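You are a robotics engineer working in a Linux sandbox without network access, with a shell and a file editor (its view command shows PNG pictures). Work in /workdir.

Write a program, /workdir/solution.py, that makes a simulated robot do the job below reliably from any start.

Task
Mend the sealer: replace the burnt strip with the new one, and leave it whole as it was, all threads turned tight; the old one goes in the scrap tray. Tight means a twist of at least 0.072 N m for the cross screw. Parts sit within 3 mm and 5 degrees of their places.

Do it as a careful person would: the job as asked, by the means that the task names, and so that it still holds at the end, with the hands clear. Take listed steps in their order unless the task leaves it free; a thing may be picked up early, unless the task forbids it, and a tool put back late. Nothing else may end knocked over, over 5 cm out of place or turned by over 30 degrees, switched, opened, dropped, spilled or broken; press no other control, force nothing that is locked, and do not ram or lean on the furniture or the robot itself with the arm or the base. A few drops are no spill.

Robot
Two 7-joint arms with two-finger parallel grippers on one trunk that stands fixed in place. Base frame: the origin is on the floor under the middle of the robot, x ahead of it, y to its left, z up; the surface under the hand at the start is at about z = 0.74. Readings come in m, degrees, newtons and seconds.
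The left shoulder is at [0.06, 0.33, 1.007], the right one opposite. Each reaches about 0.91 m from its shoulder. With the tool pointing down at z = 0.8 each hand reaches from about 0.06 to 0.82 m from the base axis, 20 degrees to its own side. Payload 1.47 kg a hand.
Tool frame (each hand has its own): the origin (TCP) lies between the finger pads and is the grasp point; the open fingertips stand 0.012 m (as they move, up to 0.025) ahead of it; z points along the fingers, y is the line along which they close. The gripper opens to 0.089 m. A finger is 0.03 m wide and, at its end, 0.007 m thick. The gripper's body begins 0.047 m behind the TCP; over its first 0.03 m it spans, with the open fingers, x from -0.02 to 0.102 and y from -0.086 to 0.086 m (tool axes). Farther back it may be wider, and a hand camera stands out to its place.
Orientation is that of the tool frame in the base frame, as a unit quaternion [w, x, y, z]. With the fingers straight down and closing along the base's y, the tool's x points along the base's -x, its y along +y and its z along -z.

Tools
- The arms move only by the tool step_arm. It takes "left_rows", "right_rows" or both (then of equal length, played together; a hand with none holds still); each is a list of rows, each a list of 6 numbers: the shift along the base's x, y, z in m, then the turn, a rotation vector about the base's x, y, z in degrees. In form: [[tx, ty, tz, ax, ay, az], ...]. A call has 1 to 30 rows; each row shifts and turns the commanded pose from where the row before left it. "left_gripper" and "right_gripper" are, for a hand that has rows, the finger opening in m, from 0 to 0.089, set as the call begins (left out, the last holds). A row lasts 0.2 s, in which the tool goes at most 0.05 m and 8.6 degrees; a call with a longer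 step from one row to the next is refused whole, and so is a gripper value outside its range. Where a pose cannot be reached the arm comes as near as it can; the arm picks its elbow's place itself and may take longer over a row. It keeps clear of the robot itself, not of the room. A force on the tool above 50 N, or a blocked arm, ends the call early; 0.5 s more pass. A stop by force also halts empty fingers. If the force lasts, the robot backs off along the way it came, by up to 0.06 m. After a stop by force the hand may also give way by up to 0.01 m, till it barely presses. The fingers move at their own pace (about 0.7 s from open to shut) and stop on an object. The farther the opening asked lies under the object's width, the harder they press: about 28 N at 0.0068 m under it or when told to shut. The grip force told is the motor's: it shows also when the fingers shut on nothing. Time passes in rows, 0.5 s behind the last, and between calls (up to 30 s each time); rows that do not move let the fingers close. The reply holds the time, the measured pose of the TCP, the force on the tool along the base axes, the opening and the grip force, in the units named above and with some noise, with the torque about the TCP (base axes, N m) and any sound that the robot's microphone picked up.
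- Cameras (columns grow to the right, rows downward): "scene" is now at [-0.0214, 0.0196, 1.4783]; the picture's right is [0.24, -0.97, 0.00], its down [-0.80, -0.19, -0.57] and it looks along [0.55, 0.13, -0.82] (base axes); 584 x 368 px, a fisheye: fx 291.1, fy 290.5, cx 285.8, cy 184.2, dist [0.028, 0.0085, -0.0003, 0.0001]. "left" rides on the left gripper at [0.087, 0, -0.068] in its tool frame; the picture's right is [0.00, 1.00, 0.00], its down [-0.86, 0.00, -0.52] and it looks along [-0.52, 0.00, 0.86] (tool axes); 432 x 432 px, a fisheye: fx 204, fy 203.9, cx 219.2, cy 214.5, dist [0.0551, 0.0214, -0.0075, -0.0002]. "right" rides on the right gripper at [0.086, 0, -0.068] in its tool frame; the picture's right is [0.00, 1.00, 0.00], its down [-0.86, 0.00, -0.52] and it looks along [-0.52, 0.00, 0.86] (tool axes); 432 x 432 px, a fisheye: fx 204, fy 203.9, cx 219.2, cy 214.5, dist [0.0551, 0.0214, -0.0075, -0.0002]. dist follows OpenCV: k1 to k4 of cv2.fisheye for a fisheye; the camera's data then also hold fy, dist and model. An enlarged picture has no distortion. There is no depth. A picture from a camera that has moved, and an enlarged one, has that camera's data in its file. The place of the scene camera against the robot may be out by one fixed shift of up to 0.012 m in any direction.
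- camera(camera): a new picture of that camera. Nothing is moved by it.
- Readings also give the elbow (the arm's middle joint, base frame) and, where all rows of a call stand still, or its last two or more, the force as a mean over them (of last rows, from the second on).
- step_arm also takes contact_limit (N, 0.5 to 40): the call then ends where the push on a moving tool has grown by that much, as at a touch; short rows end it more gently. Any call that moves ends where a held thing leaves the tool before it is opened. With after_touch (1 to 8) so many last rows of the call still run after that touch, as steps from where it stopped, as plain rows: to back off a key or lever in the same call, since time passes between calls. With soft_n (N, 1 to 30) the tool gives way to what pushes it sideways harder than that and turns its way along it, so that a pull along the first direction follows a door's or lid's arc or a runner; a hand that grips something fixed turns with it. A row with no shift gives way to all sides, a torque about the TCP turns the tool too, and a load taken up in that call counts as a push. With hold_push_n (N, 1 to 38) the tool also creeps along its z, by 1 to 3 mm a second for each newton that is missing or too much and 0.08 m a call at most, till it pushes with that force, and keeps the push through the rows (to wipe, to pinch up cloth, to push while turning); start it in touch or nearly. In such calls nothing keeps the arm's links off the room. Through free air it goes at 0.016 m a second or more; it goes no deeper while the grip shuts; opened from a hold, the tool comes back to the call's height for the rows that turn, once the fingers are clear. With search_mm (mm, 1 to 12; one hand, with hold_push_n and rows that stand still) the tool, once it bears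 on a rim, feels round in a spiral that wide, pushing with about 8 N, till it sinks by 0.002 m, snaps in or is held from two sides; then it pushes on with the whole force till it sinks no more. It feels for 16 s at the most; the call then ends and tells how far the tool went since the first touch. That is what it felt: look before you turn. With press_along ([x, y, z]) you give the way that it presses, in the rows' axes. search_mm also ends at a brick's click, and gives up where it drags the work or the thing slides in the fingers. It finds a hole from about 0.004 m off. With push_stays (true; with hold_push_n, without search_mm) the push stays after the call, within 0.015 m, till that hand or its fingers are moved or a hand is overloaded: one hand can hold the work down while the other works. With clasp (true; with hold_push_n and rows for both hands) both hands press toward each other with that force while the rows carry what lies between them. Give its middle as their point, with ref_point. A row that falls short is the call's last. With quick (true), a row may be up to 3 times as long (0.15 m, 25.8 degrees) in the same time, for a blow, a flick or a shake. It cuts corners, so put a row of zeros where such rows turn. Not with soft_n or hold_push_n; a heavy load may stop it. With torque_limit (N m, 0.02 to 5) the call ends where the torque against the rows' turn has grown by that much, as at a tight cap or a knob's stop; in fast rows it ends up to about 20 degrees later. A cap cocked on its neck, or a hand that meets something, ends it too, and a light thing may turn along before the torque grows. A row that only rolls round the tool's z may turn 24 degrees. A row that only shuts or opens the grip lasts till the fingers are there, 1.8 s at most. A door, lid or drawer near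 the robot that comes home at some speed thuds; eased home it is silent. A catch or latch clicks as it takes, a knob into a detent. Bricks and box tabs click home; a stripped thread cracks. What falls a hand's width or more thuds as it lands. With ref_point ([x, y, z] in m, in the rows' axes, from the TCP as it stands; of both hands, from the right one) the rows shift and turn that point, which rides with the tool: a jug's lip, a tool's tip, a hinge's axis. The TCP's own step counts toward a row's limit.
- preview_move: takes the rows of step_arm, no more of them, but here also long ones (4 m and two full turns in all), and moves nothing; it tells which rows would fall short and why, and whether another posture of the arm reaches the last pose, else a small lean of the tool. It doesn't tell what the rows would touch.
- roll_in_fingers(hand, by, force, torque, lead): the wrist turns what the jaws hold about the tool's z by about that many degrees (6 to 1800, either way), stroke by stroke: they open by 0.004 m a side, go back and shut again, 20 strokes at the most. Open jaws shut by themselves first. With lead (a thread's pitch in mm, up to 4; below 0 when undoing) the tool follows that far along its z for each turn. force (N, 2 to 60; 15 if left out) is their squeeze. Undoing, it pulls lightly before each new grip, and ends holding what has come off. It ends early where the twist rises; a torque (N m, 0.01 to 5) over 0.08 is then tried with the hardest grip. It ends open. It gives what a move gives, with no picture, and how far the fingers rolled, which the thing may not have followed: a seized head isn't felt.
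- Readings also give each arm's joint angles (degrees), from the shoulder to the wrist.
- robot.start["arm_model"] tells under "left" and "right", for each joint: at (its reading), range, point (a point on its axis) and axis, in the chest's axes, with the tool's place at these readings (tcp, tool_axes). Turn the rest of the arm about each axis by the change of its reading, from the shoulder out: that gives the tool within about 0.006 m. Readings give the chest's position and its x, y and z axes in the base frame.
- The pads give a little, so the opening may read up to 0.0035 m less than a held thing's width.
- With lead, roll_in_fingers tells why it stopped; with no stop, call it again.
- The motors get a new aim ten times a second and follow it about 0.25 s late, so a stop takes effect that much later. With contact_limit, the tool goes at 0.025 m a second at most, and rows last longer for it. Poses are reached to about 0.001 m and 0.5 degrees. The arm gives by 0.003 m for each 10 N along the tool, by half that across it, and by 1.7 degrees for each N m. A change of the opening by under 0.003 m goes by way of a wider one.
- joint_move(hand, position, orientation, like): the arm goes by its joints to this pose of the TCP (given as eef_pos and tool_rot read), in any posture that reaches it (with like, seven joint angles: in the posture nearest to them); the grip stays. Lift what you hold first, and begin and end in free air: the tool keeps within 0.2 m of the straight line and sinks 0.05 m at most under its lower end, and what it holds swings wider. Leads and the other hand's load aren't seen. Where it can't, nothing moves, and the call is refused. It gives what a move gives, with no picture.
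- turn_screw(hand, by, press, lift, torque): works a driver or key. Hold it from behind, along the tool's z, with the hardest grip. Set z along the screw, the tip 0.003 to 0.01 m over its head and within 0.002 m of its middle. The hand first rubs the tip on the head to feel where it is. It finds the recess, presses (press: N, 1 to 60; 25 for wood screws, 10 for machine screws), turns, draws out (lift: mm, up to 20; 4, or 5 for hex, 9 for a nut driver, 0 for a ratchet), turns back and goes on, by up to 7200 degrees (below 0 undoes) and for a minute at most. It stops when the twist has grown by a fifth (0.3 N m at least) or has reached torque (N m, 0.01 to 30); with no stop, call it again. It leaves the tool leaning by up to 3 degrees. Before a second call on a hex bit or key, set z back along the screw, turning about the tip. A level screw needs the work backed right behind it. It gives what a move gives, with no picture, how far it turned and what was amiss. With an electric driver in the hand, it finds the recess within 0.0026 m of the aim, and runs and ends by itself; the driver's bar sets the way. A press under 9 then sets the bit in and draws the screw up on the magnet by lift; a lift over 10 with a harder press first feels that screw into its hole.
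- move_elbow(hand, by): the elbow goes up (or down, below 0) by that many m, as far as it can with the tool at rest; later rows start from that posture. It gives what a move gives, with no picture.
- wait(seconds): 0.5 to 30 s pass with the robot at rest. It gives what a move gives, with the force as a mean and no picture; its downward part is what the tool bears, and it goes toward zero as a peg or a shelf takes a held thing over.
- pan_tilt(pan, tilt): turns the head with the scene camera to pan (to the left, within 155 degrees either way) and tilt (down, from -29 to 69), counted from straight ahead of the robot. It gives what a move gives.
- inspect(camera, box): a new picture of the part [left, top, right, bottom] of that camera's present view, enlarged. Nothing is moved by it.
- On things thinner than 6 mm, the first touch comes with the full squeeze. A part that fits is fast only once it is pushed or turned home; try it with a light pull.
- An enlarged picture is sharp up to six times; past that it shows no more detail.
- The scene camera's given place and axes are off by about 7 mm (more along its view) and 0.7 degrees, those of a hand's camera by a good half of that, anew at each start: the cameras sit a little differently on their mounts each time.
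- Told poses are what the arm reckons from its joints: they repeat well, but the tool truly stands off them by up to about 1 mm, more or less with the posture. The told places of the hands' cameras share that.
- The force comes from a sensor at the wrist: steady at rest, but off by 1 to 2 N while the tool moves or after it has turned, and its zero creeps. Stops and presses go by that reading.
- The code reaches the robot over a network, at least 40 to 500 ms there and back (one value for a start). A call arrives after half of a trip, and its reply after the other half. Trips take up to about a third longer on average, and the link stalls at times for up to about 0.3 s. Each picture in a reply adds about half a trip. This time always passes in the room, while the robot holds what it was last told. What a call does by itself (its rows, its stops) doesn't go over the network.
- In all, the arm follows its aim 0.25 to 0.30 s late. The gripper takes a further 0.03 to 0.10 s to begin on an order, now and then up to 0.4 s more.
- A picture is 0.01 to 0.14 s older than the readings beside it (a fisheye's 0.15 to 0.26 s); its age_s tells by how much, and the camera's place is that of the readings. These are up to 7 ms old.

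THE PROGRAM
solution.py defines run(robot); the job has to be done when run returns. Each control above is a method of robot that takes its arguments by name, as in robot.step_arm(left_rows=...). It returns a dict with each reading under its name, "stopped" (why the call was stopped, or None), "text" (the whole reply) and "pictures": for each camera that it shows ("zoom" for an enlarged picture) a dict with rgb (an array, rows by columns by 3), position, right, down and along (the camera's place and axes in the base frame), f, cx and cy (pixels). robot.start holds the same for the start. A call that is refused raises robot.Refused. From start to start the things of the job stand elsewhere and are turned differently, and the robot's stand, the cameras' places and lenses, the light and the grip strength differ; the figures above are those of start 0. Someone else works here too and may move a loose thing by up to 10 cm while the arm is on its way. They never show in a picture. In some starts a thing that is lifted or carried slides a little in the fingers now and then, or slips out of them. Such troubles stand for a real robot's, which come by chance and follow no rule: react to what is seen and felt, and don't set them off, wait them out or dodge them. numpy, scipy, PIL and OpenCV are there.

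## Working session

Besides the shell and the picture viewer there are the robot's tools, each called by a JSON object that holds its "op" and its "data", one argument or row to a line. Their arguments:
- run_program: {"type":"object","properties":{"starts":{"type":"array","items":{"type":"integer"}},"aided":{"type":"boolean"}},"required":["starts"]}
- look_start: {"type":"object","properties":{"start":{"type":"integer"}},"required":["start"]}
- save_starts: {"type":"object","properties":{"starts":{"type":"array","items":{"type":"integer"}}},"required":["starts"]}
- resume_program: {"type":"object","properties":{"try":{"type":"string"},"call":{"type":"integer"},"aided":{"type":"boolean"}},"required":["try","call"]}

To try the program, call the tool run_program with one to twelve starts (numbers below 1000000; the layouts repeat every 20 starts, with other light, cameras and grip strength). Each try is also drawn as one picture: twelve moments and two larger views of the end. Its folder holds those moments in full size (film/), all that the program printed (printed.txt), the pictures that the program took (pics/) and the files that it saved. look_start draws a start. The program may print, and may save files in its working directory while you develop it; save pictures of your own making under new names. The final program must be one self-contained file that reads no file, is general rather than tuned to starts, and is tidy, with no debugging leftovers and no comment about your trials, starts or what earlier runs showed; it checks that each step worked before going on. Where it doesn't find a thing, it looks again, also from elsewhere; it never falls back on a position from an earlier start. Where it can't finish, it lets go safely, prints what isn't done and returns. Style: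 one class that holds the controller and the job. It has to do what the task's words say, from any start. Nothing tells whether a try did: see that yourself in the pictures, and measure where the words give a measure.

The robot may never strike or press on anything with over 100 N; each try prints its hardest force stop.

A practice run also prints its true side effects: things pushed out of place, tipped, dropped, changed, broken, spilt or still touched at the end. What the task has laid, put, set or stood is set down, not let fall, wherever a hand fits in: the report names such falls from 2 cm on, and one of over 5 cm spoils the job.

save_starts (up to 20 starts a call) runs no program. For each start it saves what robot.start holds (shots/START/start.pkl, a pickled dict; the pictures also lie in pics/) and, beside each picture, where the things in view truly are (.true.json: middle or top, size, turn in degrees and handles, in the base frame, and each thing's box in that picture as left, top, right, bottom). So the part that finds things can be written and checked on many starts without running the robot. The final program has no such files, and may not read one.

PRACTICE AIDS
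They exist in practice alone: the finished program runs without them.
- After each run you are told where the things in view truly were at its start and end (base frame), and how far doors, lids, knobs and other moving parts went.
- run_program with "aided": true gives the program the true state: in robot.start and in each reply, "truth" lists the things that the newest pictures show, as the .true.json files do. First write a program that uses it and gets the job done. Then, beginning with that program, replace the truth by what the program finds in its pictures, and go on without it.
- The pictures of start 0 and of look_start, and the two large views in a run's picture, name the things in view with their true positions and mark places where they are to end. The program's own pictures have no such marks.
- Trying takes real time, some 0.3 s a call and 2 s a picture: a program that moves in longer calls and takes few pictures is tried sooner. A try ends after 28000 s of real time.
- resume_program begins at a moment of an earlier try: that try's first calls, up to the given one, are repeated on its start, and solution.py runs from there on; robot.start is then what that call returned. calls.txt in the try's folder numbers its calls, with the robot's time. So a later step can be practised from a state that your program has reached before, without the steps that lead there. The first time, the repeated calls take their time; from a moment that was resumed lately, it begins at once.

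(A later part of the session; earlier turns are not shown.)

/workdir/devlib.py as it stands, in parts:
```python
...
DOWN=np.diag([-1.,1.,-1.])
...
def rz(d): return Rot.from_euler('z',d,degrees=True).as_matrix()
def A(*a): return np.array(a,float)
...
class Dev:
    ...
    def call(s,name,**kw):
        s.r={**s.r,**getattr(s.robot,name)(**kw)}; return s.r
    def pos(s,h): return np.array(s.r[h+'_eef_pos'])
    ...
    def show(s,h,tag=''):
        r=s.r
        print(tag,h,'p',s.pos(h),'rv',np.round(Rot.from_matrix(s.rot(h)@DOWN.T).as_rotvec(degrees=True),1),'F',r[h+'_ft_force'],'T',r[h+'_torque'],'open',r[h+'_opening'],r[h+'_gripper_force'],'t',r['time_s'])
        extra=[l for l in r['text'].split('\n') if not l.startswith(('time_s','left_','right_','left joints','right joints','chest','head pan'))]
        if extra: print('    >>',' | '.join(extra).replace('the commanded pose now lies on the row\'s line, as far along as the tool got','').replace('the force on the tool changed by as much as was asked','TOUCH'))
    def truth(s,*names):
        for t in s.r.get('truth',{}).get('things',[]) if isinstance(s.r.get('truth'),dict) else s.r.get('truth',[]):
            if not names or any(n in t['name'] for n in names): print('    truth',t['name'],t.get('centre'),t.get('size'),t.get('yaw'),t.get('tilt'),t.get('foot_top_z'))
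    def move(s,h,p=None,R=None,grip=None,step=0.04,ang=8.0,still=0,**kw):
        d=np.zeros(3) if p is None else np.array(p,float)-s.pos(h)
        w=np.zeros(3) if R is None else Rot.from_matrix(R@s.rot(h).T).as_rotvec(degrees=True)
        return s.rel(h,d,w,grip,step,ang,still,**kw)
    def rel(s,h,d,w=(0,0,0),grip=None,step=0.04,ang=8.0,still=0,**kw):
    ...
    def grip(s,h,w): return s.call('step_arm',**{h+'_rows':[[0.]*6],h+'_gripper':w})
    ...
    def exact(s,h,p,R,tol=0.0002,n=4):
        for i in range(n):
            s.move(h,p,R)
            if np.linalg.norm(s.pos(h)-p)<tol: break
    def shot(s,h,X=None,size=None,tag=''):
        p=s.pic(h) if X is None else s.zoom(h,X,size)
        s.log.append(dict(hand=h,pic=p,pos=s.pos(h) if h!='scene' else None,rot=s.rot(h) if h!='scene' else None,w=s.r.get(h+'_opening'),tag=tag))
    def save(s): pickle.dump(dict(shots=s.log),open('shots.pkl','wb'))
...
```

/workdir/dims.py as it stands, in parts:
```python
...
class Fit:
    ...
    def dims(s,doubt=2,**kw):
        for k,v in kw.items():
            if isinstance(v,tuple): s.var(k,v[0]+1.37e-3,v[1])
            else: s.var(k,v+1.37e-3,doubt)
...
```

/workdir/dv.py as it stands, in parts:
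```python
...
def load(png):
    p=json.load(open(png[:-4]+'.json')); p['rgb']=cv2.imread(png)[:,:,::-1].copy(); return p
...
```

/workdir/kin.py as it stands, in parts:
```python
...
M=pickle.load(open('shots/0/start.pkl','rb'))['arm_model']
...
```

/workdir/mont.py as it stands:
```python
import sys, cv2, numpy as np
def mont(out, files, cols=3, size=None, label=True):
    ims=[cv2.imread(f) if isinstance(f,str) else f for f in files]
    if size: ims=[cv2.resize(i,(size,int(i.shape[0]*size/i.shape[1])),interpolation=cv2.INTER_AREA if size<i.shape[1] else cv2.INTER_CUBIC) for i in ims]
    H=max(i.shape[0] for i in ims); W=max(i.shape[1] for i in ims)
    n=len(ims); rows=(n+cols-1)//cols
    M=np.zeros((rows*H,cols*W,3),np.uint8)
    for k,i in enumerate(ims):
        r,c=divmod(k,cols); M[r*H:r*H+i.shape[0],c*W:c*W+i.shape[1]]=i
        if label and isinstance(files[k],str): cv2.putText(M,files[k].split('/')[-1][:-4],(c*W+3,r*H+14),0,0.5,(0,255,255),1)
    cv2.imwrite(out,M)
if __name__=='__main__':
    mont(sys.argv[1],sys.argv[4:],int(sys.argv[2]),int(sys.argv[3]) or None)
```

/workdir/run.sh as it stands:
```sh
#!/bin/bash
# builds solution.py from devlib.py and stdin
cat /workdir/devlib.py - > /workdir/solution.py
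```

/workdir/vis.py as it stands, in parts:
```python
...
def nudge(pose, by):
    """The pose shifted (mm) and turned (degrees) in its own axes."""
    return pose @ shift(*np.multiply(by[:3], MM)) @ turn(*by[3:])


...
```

View /workdir/v/a.png

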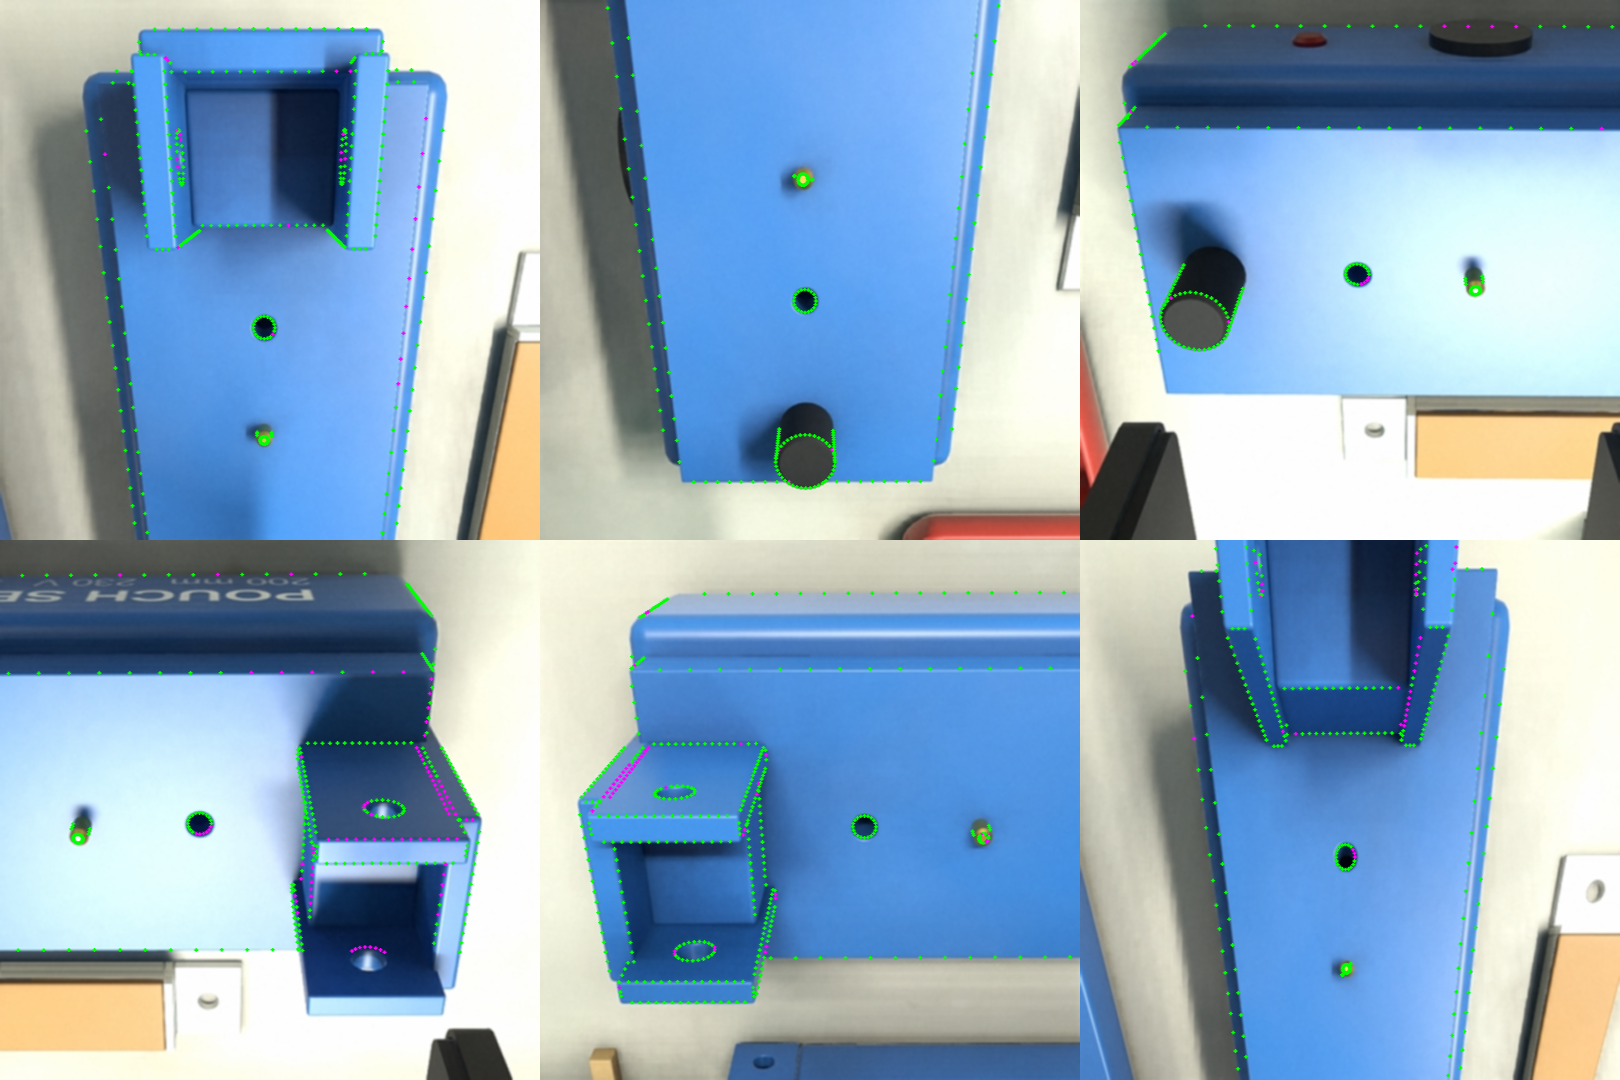

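```bash
cd /workdir
ls runs/006_start0/pics | tr '\n' ' '; echo; ls runs/007_start0/pics | tr '\n' ' '; echo;  ls runs/012_start0/pics | tr '\n' ' '; echo; ls runs/004_start0/pics | tr '\n' ' '; echo; ls runs/015_start41/pics | tr '\n' ' '; cat runs/006_start0/calls.txt | cut -c1-150 | head -70
```

```text
040_scene.json 040_scene.png 042_left.json 042_left.png 046_left.json 046_left.png 047_zoom.json 047_zoom.png 054_scene.json 054_scene.png 055_zoom.json 055_zoom.png 056_zoom.json 056_zoom.png 061_scene.json 061_scene.png 064_left.json 064_left.png 067_left.json 067_left.png 068_zoom.json 068_zoom.png 069_zoom.json 069_zoom.png 071_left.json 071_left.png 072_zoom.json 072_zoom.png 073_zoom.json 073_zoom.png 076_left.json 076_left.png 077_zoom.json 077_zoom.png 078_zoom.json 078_zoom.png 
082_right.json 082_right.png 083_zoom.json 083_zoom.png 086_right.json 086_right.png 089_right.json 089_right.png 095_scene.json 095_scene.png 097_left.json 097_left.png 098_zoom.json 098_zoom.png 101_left.json 101_left.png 102_scene.json 102_scene.png 103_zoom.json 103_zoom.png 107_left.json 107_left.png 108_zoom.json 108_zoom.png 112_left.json 112_left.png 113_scene.json 113_scene.png 
205_scene.json 205_scene.png 207_right.json 207_right.png 208_zoom.json 208_zoom.png 213_right.json 213_right.png 214_zoom.json 214_zoom.png 217_right.json 217_right.png 218_zoom.json 218_zoom.png 220_right.json 220_right.png 221_zoom.json 221_zoom.png 228_right.json 228_right.png 229_zoom.json 229_zoom.png 231_right.json 231_right.png 232_zoom.json 232_zoom.png 235_right.json 235_right.png 236_zoom.json 236_zoom.png 239_right.json 239_right.png 240_zoom.json 240_zoom.png 245_right.json 245_right.png 247_zoom.json 247_zoom.png 250_right.json 250_right.png 251_zoom.json 251_zoom.png 253_right.json 253_right.png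 254_zoom.json 254_zoom.png 261_right.json 261_right.png 262_zoom.json 262_zoom.png 264_right.json 264_right.png 265_zoom.json 265_zoom.png 268_right.json 268_right.png 269_zoom.json 269_zoom.png 272_right.json 272_right.png 273_zoom.json 273_zoom.png 276_right.json 276_right.png 
000_left.json 000_left.png 000_right.json 000_right.png 000_scene.json 000_scene.png 003_left.json 003_left.png 004_zoom.json 004_zoom.png 005_zoom.json 005_zoom.png 008_left.json 008_left.png 009_zoom.json 009_zoom.png 011_left.json 011_left.png 012_zoom.json 012_zoom.png 013_zoom.json 013_zoom.png 022_left.json 022_left.png 023_zoom.json 023_zoom.png 024_zoom.json 024_zoom.png 026_left.json 026_left.png 027_zoom.json 027_zoom.png 
000_left.json 000_left.png 000_right.json 000_right.png 000_scene.json 000_scene.png 002_scene.json 002_scene.png 003_left.json 003_left.png 004_scene.json 004_scene.png 005_right.json 005_right.png 007_scene.json 007_scene.png 008_left.json 008_left.png 010_scene.json 010_scene.png 011_left.json 011_left.png 013_scene.json 013_scene.png 014_left.json 014_left.png 016_scene.json 016_scene.png 017_left.json 017_left.png 019_scene.json 019_scene.png 020_left.json 020_left.png 022_scene.json 022_scene.png 023_left.json 023_left.png 025_scene.json 025_scene.png 026_left.json 026_left.png 028_scene.json 028_scene.png 029_left.json 029_left.png 031_scene.json 031_scene.png 032_left.json 032_left.png 035_scene.json 035_scene.png 036_left.json 036_left.png 038_scene.json 038_scene.png 039_left.json 039_left.png 041_scene.json 041_scene.png 042_left.json 042_left.png 044_scene.json 044_scene.png 045_left.json 045_left.png 047_scene.json 047_scene.png 048_left.json 048_left.png 050_scene.json 050_scene.png 051_left.json 051_left.png 053_scene.json 053_scene.png 054_left.json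 054_left.png 056_scene.json 056_scene.png 057_left.json 057_left.png 059_scene.json 059_scene.png 060_left.json 060_left.png 063_scene.json 063_scene.png 064_left.json 064_left.png 066_scene.json 066_scene.png 067_left.json 067_left.png 069_scene.json 069_scene.png 070_left.json 070_left.png 072_scene.json 072_scene.png 073_left.json 073_left.png 075_scene.json 075_scene.png 076_left.json 076_left.png 078_scene.json 078_scene.png 079_left.json 079_left.png 081_scene.json 081_scene.png 082_left.json 082_left.png 084_scene.json 084_scene.png 085_left.json 085_left.png 087_scene.json 087_scene.png 088_left.json 088_left.png 091_scene.json 091_scene.png 092_left.json 092_left.png 096_scene.json 096_scene.png 097_right.json 097_right.png 099_scene.json 099_scene.png 100_right.json 100_right.png 102_scene.json 102_scene.png 103_right.json 103_right.png 105_scene.json 105_scene.png 106_right.json 106_right.png 108_scene.json 108_scene.png 109_right.json 109_right.png 111_scene.json 111_scene.png 112_right.json 112_right.png 114_scene.json 114_scene.png 115_right.json 115_right.png 117_scene.json 117_scene.png 118_right.json 118_right.png 121_scene.json 121_scene.png 122_right.json 122_right.png 124_scene.json 124_scene.png 125_right.json 125_right.png 127_scene.json 127_scene.png 128_right.json 128_right.png 133_scene.json 133_scene.png 134_left.json 134_left.png 136_scene.json 136_scene.png 137_left.json 137_left.png 139_scene.json 139_scene.png 140_left.json 140_left.png 142_scene.json 142_scene.png 143_left.json 143_left.png 145_scene.json 145_scene.png 146_left.json 146_left.png 148_scene.json 148_scene.png 149_left.json 149_left.png 151_scene.json 151_scene.png 152_left.json 152_left.png 154_scene.json 154_scene.png 155_left.json 155_left.png 158_scene.json 158_scene.png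 159_left.json 159_left.png 161_scene.json 161_scene.png 162_left.json 162_left.png 164_scene.json 164_scene.png 165_left.json 165_left.png 167_scene.json 167_scene.png 168_left.json 168_left.png 170_scene.json 170_scene.png 171_left.json 171_left.png 173_scene.json 173_scene.png 174_left.json 174_left.png 176_scene.json 176_scene.png 177_left.json 177_left.png 179_scene.json 179_scene.png 180_left.json 180_left.png 182_scene.json 182_scene.png 183_left.json 183_left.png 186_scene.json 186_scene.png 187_left.json 187_left.png 1 1.3 s step_arm
2 3.5 s step_arm
3 3.8 s camera
4 4.3 s inspect
5 4.7 s inspect
6 6.3 s step_arm
7 6.6 s camera
8 7.1 s inspect
9 8.6 s step_arm
10 8.9 s camera
11 9.4 s inspect
12 10.1 s inspect
13 11.8 s step_arm
14 13.4 s step_arm
15 15.1 s step_arm
16 16.7 s step_arm
17 18.3 s step_arm
18 19.9 s step_arm
19 20.2 s camera
20 20.7 s inspect
21 21.1 s inspect
22 22.3 s step_arm
23 23.3 s step_arm
24 24.9 s step_arm
25 26.4 s step_arm
26 26.7 s camera
27 30.3 s step_arm
28 30.6 s camera
29 32.0 s step_arm
30 33.3 s step_arm
31 34.7 s step_arm
32 35.0 s camera
33 38.5 s step_arm
34 38.8 s camera
35 40.2 s step_arm
36 41.6 s step_arm
37 41.9 s camera
38 42.3 s inspect
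39 43.9 s step_arm
40 45.3 s step_arm
41 46.7 s step_arm
42 48.1 s step_arm
43 49.2 s step_arm
44 49.5 s camera
45 49.9 s inspect
46 50.4 s inspect
47 51.9 s step_arm
48 53.5 s step_arm
49 56.3 s step_arm
50 56.6 s camera
51 58.0 s step_arm
52 59.4 s step_arm
53 59.7 s camera
54 61.7 s step_arm
55 62.0 s camera
56 62.4 s inspect
57 62.9 s inspect
58 65.2 s step_arm
59 65.5 s camera
60 65.9 s inspect
61 66.4 s inspect
62 69.7 s step_arm
63 70.0 s camera
64 70.5 s inspect
65 70.9 s inspect
```

```bash
cd /workdir && ./run.sh <<'EOF'
def run(robot):
    d=Dev(robot); B=A(.402,.03,.814)
    def peek(h,X,yaw,off,ztcp,zooms,tag):
        X=np.array(X); hgt=ztcp+.068-X[2]; fwd=rz(yaw)@A(1,0,0)
        p=X-fwd*(hgt*np.tan(np.radians(off))-.087); p[2]=ztcp
        d.move(h,p,rz(yaw)@DOWN,still=2)
        if 'reach' in d.r['text']: print('reach',tag,yaw)
        if d.r['stopped']: print('STOP',tag,yaw,d.r['stopped'])
        d.shot(h,tag=tag)
        for Z,size in zooms: d.shot(h,np.array(Z),size,tag)
    R='right'; L='left'
    drv=A(.262,-.32,.767); tip=A(.262,-.20,.760); hol=A(.342,-.2525,.768); tray=A(.48,-.305,.772)
    d.move(R,(.36,-.28,.95),DOWN)
    peek(R,drv,0,20,.86,[(drv,.13),(tip,.1),(hol,.09)],'driver')
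    peek(R,drv,-90,10,.86,[(drv,.13),(tip,.1),(hol,.09),(tray,.28)],'driver')
    peek(R,drv,-180,40,.86,[(drv,.13),(tip,.1),(hol,.09)],'driver')
    peek(R,drv+A(0,.03,0),-270,25,.86,[(drv,.13),(tip,.1),(hol,.09)],'driver')
    d.move(R,(.40,-.30,.90),rz(-180)@DOWN)
    peek(R,tray,-90,0,.90,[(tray,.28)],'tray')
    peek(R,tray,0,30,.90,[(tray,.28)],'tray')
    d.move(R,(.55,-.13,.80+.1),DOWN); d.move(R,(.53,-.13,.81),DOWN)
    for w in (.089,.06,.045,.03,.015,0):
        d.grip(R,w); d.shot(R,tag='fingers'); d.shot(R,d.pos(R)+A(0,0,-.005),.06+w,'fingers')
    d.grip(R,.089); d.move(R,(.53,-.13,.95)); d.move(R,(.40,-.35,1.0),rz(-90)@DOWN)
    st=A(.272,.30,.768); e=A(0,.085,0)
    d.move(L,(.33,.25,.95),DOWN)
    peek(L,st,0,25,.88,[(st+e,.07),(st-e,.07),(st,.23)],'strip')
    peek(L,st,90,10,.90,[(st+e,.07),(st-e,.07),(st,.23)],'strip')
    peek(L,st,180,35,.90,[(st+e,.07),(st-e,.07),(st,.23)],'strip')
    d.move(L,(.36,.182,.92),rz(90)@DOWN); d.move(L,(.364,.182,.92),DOWN,grip=.036)
    d.exact(L,A(.364,.182,.8635),DOWN); d.shot(L,tag='pin in'); d.shot(L,A(.385,.182,.846),.08,'pin in')
    d.grip(L,0); d.shot(L,tag='pin grip'); d.shot(L,A(.385,.182,.846),.08,'pin grip')
    d.rel(L,(-.05,0,0),step=.01); d.shot(L,tag='pin held'); d.shot(L,A(.335,.182,.846),.08,'pin held')
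    d.rel(L,(0,.12,.01)); d.move(L,(.372,.32,.80)); d.shot(L,tag='pin held'); d.shot(L,A(.39,.32,.783),.08,'pin held')
    d.rel(L,(0,0,-.025),step=.002,contact_limit=3); d.show(L); d.grip(L,.036); d.rel(L,(0,0,.08))
    pin=A(.39,.32,.761)
    for yaw,off in ((0,20),(90,10),(90,45),(180,40)): peek(L,pin,yaw,off,.84 if yaw!=90 else .88,[(pin,.08)],'pin')
    d.move(L,(.402,.2,.95),rz(90)@DOWN); d.move(L,(.402,.01,.93),grip=.05); d.exact(L,A(.402,.01,.862),rz(90)@DOWN); d.grip(L,0)
    d.shot(L,tag='arm grip'); d.rel(L,(0,0,.05),step=.01); d.shot(L,tag='arm held'); d.shot(L,A(.402,-.09,.92),.13,'arm held');  d.shot(L,A(.402,.1,.91),.15,'arm held')
    d.move(L,(.36,.05,1.0)); a0=A(.36,.05,.985)
    d.call('pan_tilt',pan=5,tilt=50); d.shot('scene',tag='arm air'); d.shot('scene',a0+A(0,.15,0),.15,'arm air'); d.shot('scene',a0+A(0,-.11,0),.15,'arm air')
    d.move(R,(.46,-.26,.93),rz(-270)@DOWN@np.eye(3)) if False else None
    d.move(L,(.292,.01,.90)); d.move(L,(.292,.01,.80)); d.rel(L,(0,0,-.03),step=.002,contact_limit=4); d.show(L); d.grip(L,.05); d.rel(L,(0,0,.12))
    k=A(.292,.18,.77); hd=A(.292,-.10,.78)
    for yaw,off in ((90,0),(180,45),(0,30),(135,40)): peek(L,k,yaw,off,.90,[(k,.07)],'arm knuckle')
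    for yaw,off in ((180,40),(90,10),(135,30),(0,25)): peek(L,hd,yaw,off,.90,[(hd,.13)],'arm handle')
    for y in (.148,-.088):
        X=A(.402,y,.818)
        for yaw,off in ((0,25),(90,5),(180,45)): peek(L,X,yaw,off,.90,[(X,.05)],'cover')
    d.truth('pin','arm','driver'); d.save()
EOF
```

```text
(no output)
```

{"op": "run_program", "data": {
  "starts": [0],
  "aided": true
}}

```text
start 0: the program ran to its end; ended at 182 s after 165 calls; force stops 0; side effects: none; picture: runs/016_start0/film.png
truly, at the start (base frame, m): new strip middle [0.272, 0.3, 0.764], turned -90.0 degrees; strip cover middle [0.402, 0.03, 0.82], turned -90.0 degrees; sealer arm middle [0.402, 0.027, 0.851], turned -90.0 degrees; hinge pin middle [0.395, 0.182, 0.846], turned -90.0 degrees; sealer scrap top [0.48, -0.305, 0.756], turned -90.0 degrees; sealer body middle [0.4, 0.03, 0.805], turned -90.0 degrees; scrap tray middle [0.48, -0.305, 0.762], turned -90.0 degrees; sealer board middle [0.467, 0.0, 0.754], turned -90.0 degrees; cross screwdriver middle [0.262, -0.27, 0.767], turned 90.0 degrees; leaflet middle [0.635, 0.2, 0.885], turned -90.0 degrees
truly, at the end (base frame, m): new strip middle [0.272, 0.3, 0.764], turned -90.0 degrees; strip cover middle [0.402, 0.03, 0.82], turned -90.0 degrees; sealer arm middle [0.292, 0.027, 0.773], turned -90.0 degrees; hinge pin middle [0.404, 0.317, 0.761], turned -88.0 degrees; cross screw middle [0.402, 0.148, 0.813], turned -90.0 degrees; cross screw middle [0.402, -0.088, 0.813], turned -90.0 degrees; sealer scrap top [0.48, -0.305, 0.756], turned -90.0 degrees; sealer body middle [0.401, 0.03, 0.805], turned -90.0 degrees; leaflet middle [0.635, 0.2, 0.885], turned -90.0 degrees; sealer board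 middle [0.467, 0.0, 0.754], turned -90.0 degrees; scrap tray middle [0.48, -0.305, 0.762], turned -90.0 degrees; cross screwdriver middle [0.262, -0.27, 0.767], turned 90.0 degrees
 left p [0.3723 0.3202 0.7791] rv [ 0.1  0.  -0.1] F [-0.2, 0.4, 0.1] T [-0.02, -0.01, 0.0] open 0.0179 28.1 t 97.6
    >> stopped in row 13 (left hand): TOUCH; 
 left p [0.2918 0.0101 0.7844] rv [-0.4 -0.1 90.2] F [-0.3, 0.2, -2.2] T [0.01, -0.02, -0.01] open 0.0258 28.0 t 140.7
    >> stopped in row 9 (left hand): TOUCH; 
reach arm knuckle 135
reach arm handle 180
reach arm handle 90
reach arm handle 135
reach arm handle 0
reach cover 90
reach cover 180
reach cover 0
reach cover 90
reach cover 180
    truth sealer arm [0.292, 0.027, 0.773] [0.331, 0.034, 0.043] -90.0 0 [0.752, 0.795]
    truth hinge pin [0.404, 0.317, 0.761] [0.018, 0.018, 0.062] -88.0 90 [0.749, 0.773]
    truth cross screwdriver [0.262, -0.27, 0.767] [0.204, 0.034, 0.031] 90.0 0 [0.752, 0.783]
```

```bash
cd /workdir && python3 -c "
import pickle,numpy as np
from devlib import *
from mont import mont
d=pickle.load(open('runs/016_start0/shots.pkl','rb'))['shots']
import itertools
for t,g in itertools.groupby(enumerate(d),lambda s:s[1]['tag']): print(t,[(i if s['pic'].get('model') else str(i)) for i,s in g])
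def m(out,L,c,sz):
    ims=[]
    for i in L:
        im=np.ascontiguousarray(d[i]['pic']['rgb'][:,:,::-1]); cv2.putText(im,str(i),(3,18),0,.7,(0,0,255),2); ims.append(im)
    mont(out,ims,c,sz)
m('v/a.png',[1,2,3,5,6,7,10,11,14,15,8,21,23,27,29,33],4,380)
"; grep -n "reach" runs/016_start0/calls.txt | head -3
```

```text
driver [0, '1', '2', '3', 4, '5', '6', '7', '8', 9, '10', '11', '12', 13, '14', '15', '16']
tray [17, '18', 19, '20']
fingers [21, '22', 23, '24', 25, '26', 27, '28', 29, '30', 31, '32']
strip [33, '34', '35', '36', 37, '38', '39', '40', 41, '42', '43', '44']
pin in [45, '46']
pin grip [47, '48']
pin held [49, '50', 51, '52']
pin [53, '54', 55, '56', 57, '58', 59, '60']
arm grip [61]
arm held [62, '63', '64']
arm air [65, '66', '67']
arm knuckle [68, '69', 70, '71', 72, '73', 74, '75']
arm handle [76, '77', 78, '79', 80, '81', 82, '83']
cover [84, '85', 86, '87', 88, '89', 90, '91', 92, '93', 94, '95']
```

View /workdir/v/a.png

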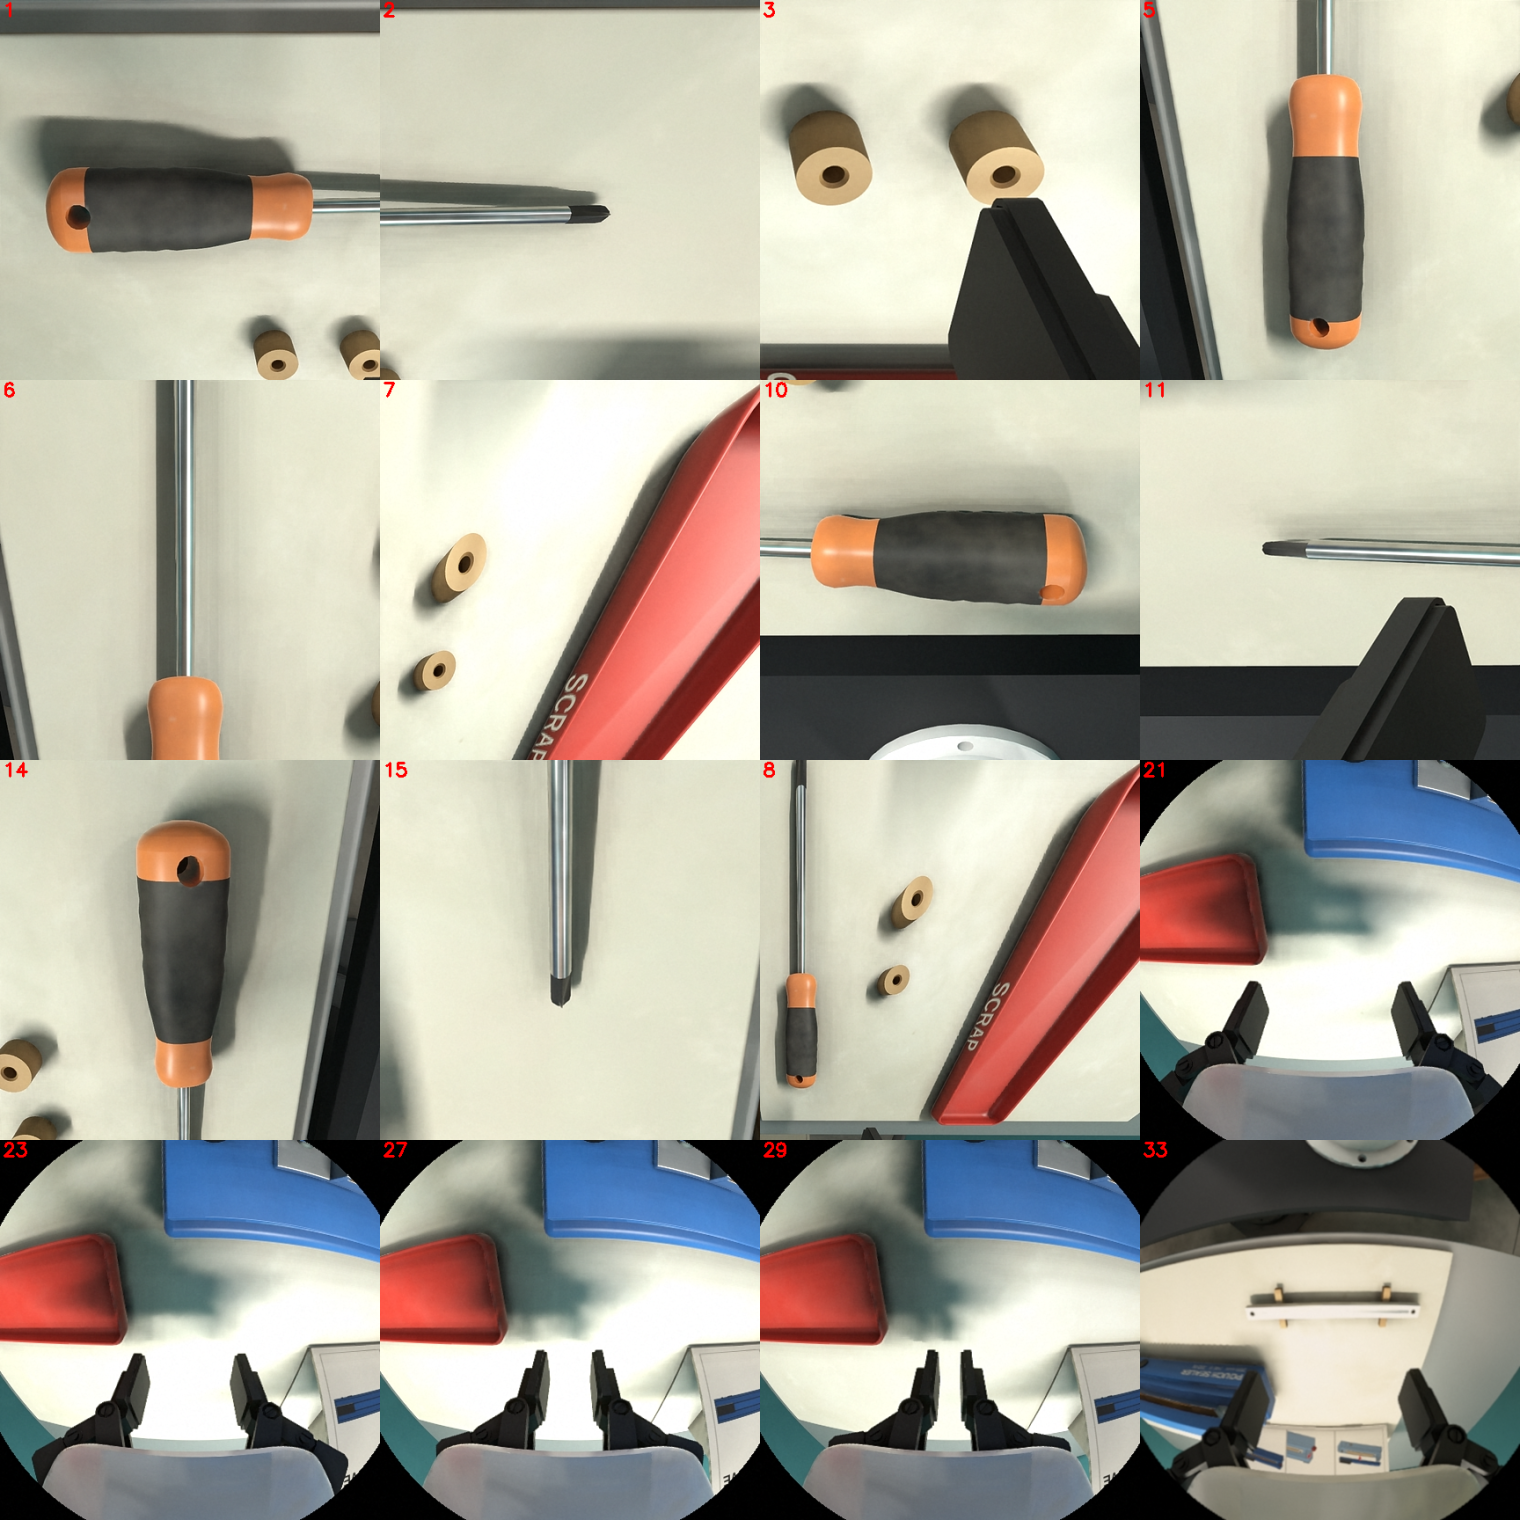

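```bash
cd /workdir && cat > sh.py <<'EOF'
import pickle,sys,cv2,numpy as np
from mont import mont
def m(f,out,L,c,sz):
    d=pickle.load(open(f,'rb'))['shots']; ims=[]
    for i in L:
        im=np.ascontiguousarray(d[i]['pic']['rgb'][:,:,::-1]); cv2.putText(im,str(i),(3,18),0,.7,(0,0,255),2); ims.append(im)
    mont(out,ims,c,sz)
if __name__=='__main__': m(sys.argv[1],sys.argv[2],[int(v) for v in sys.argv[5:]],int(sys.argv[3]),int(sys.argv[4]))
EOF
python3 sh.py runs/016_start0/shots.pkl v/a.png 5 320 34 38 42 46 48 50 52 54 56 58 62 63 64 66 67 69 71 73 75 77 79 81 83 85 91
```

```text
(no output)
```

View /workdir/v/a.png

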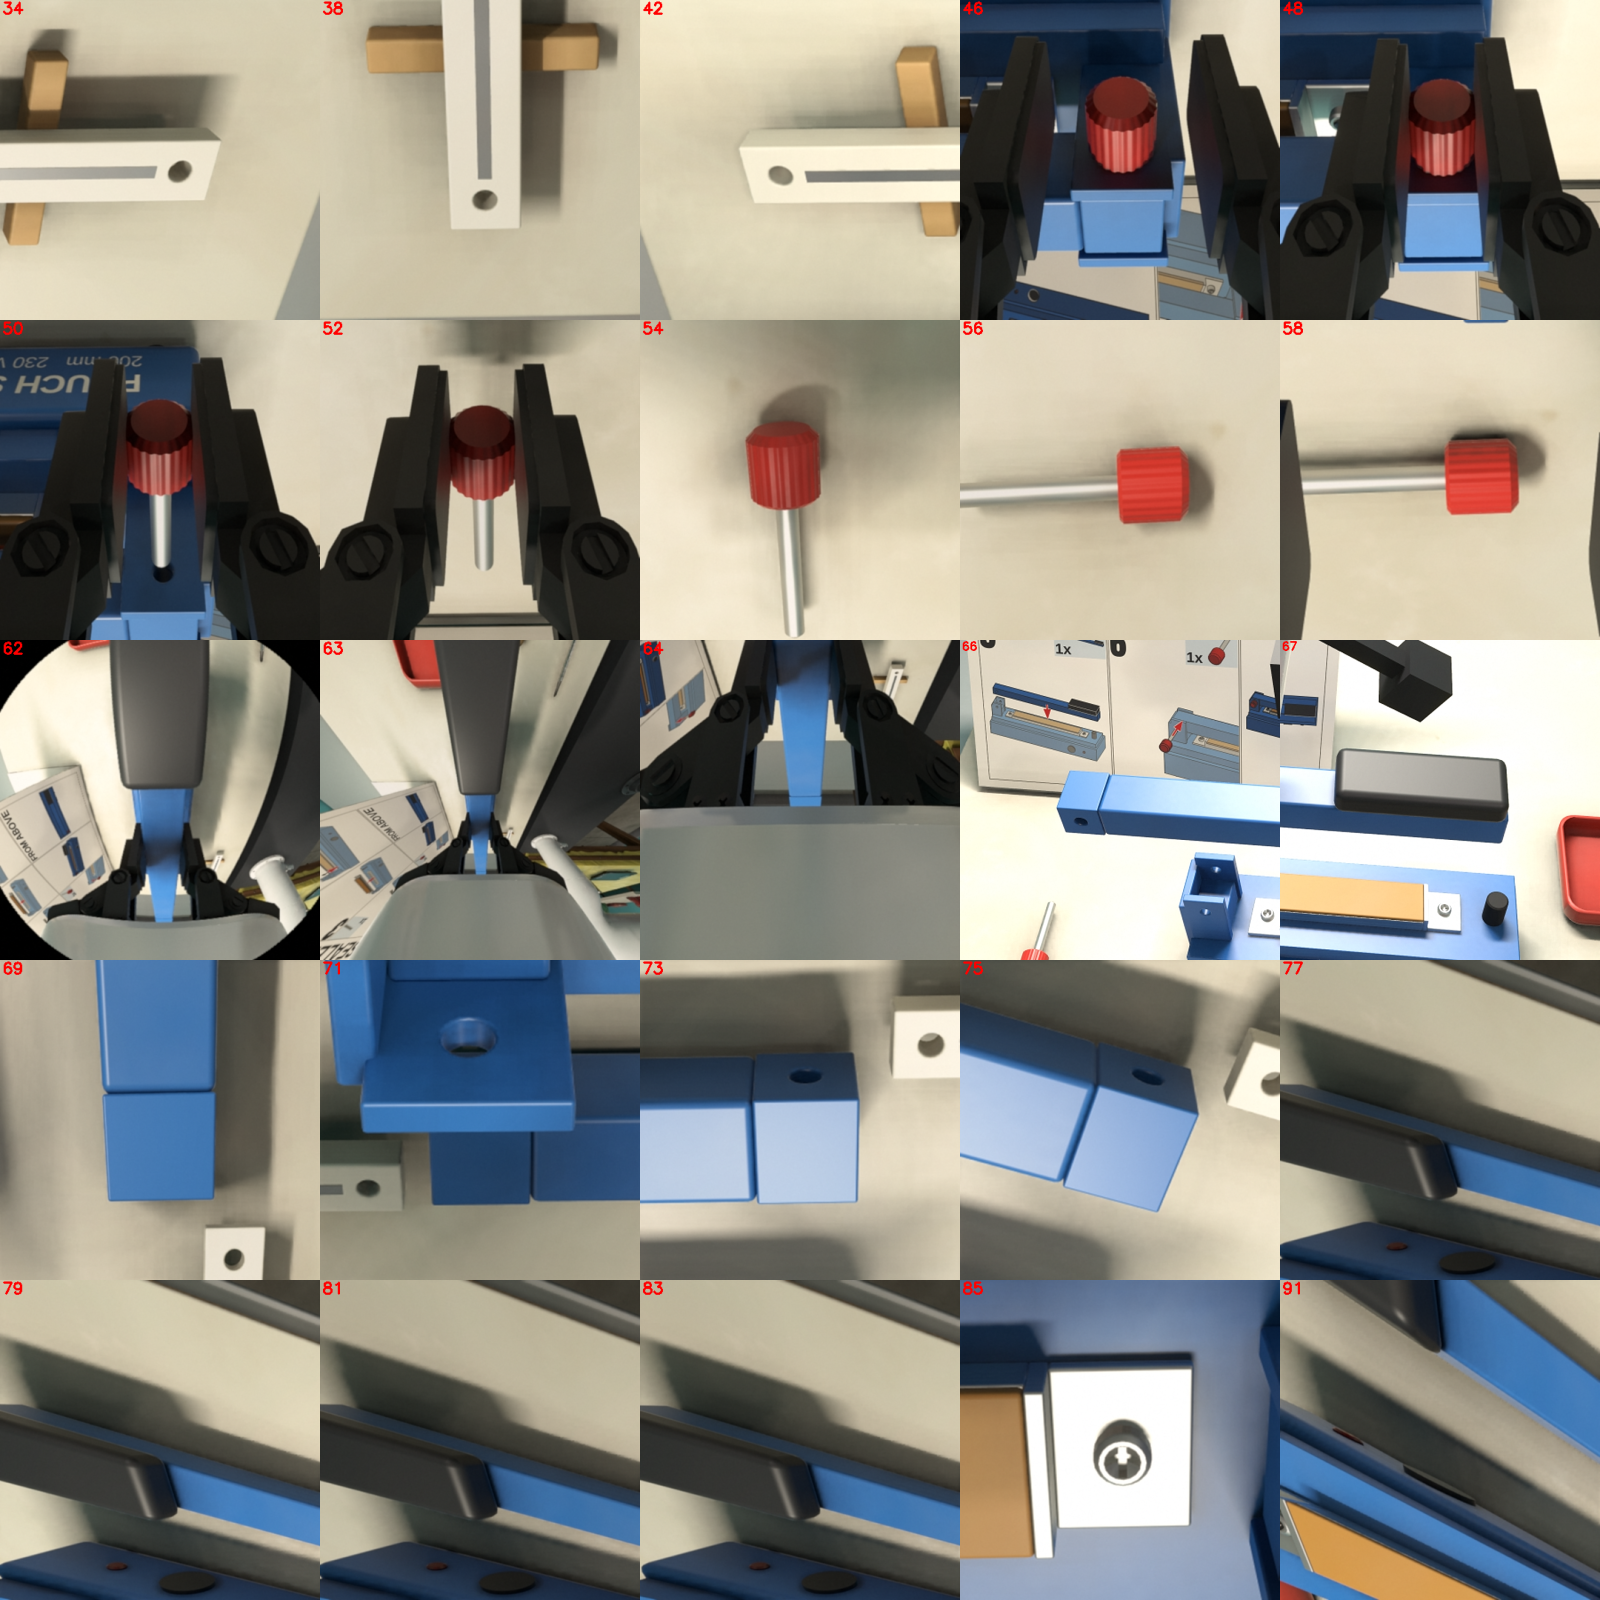

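```bash
cd /workdir && python3 -c "
import pickle,numpy as np
from devlib import *
d=pickle.load(open('runs/016_start0/shots.pkl','rb'))['shots']
for i in range(68,96,2):
    s=d[i]; print(i,s['tag'],s['pos'],np.round(Rot.from_matrix(s['rot']@DOWN.T).as_rotvec(degrees=True)))
import kin
for h in kin.M: print(h,kin.M[h]['range'])
"; ls runs/016_start0 runs/016_start0/film
```

```text
68 arm knuckle [0.2914 0.266  0.8998] [ 0.  0. 90.]
70 arm knuckle [0.4038 0.18   0.9004] [   0.    0. -180.]
72 arm knuckle [0.2661 0.1798 0.9002] [ 0. -0.  0.]
74 arm knuckle [0.2768 0.1715 0.9001] [ 0. -0. 19.]
76 arm handle [0.2767 0.1715 0.9003] [ 0. -0. 19.]
78 arm handle [0.2767 0.1715 0.9002] [ 0. -0. 19.]
80 arm handle [0.2767 0.1715 0.9002] [ 0. -0. 19.]
82 arm handle [0.2769 0.1694 0.9004] [ 0. -0. 19.]
84 cover [0.419  0.1478 0.8999] [ 0. -0. -0.]
86 cover [0.4131 0.1742 0.9001] [-0. -0. 30.]
88 cover [0.413  0.174  0.9015] [ 0. -0. 30.]
90 cover [0.4116 0.162  0.9026] [ 1. -0. 28.]
92 cover [0.4117 0.1621 0.9025] [ 1. -0. 28.]
94 cover [0.4117 0.1621 0.9025] [ 1. -0. 28.]
left [[-175.0, 175.0], [-116.0, 118.0], [-175.0, 175.0], [-3.0, 181.0], [-175.0, 175.0], [-95.0, 178.0], [-175.0, 175.0]]
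right [[-175.0, 175.0], [-116.0, 118.0], [-175.0, 175.0], [-3.0, 181.0], [-175.0, 175.0], [-95.0, 178.0], [-175.0, 175.0]]
runs/016_start0:
calls.txt
film
film.png
pics
printed.txt
shots.pkl
solution.py

runs/016_start0/film:
00_0s.png
01_16s.png
02_29s.png
03_46s.png
04_57s.png
05_73s.png
06_85s.png
07_106s.png
08_120s.png
09_142s.png
10_160s.png
11_182s.png
```

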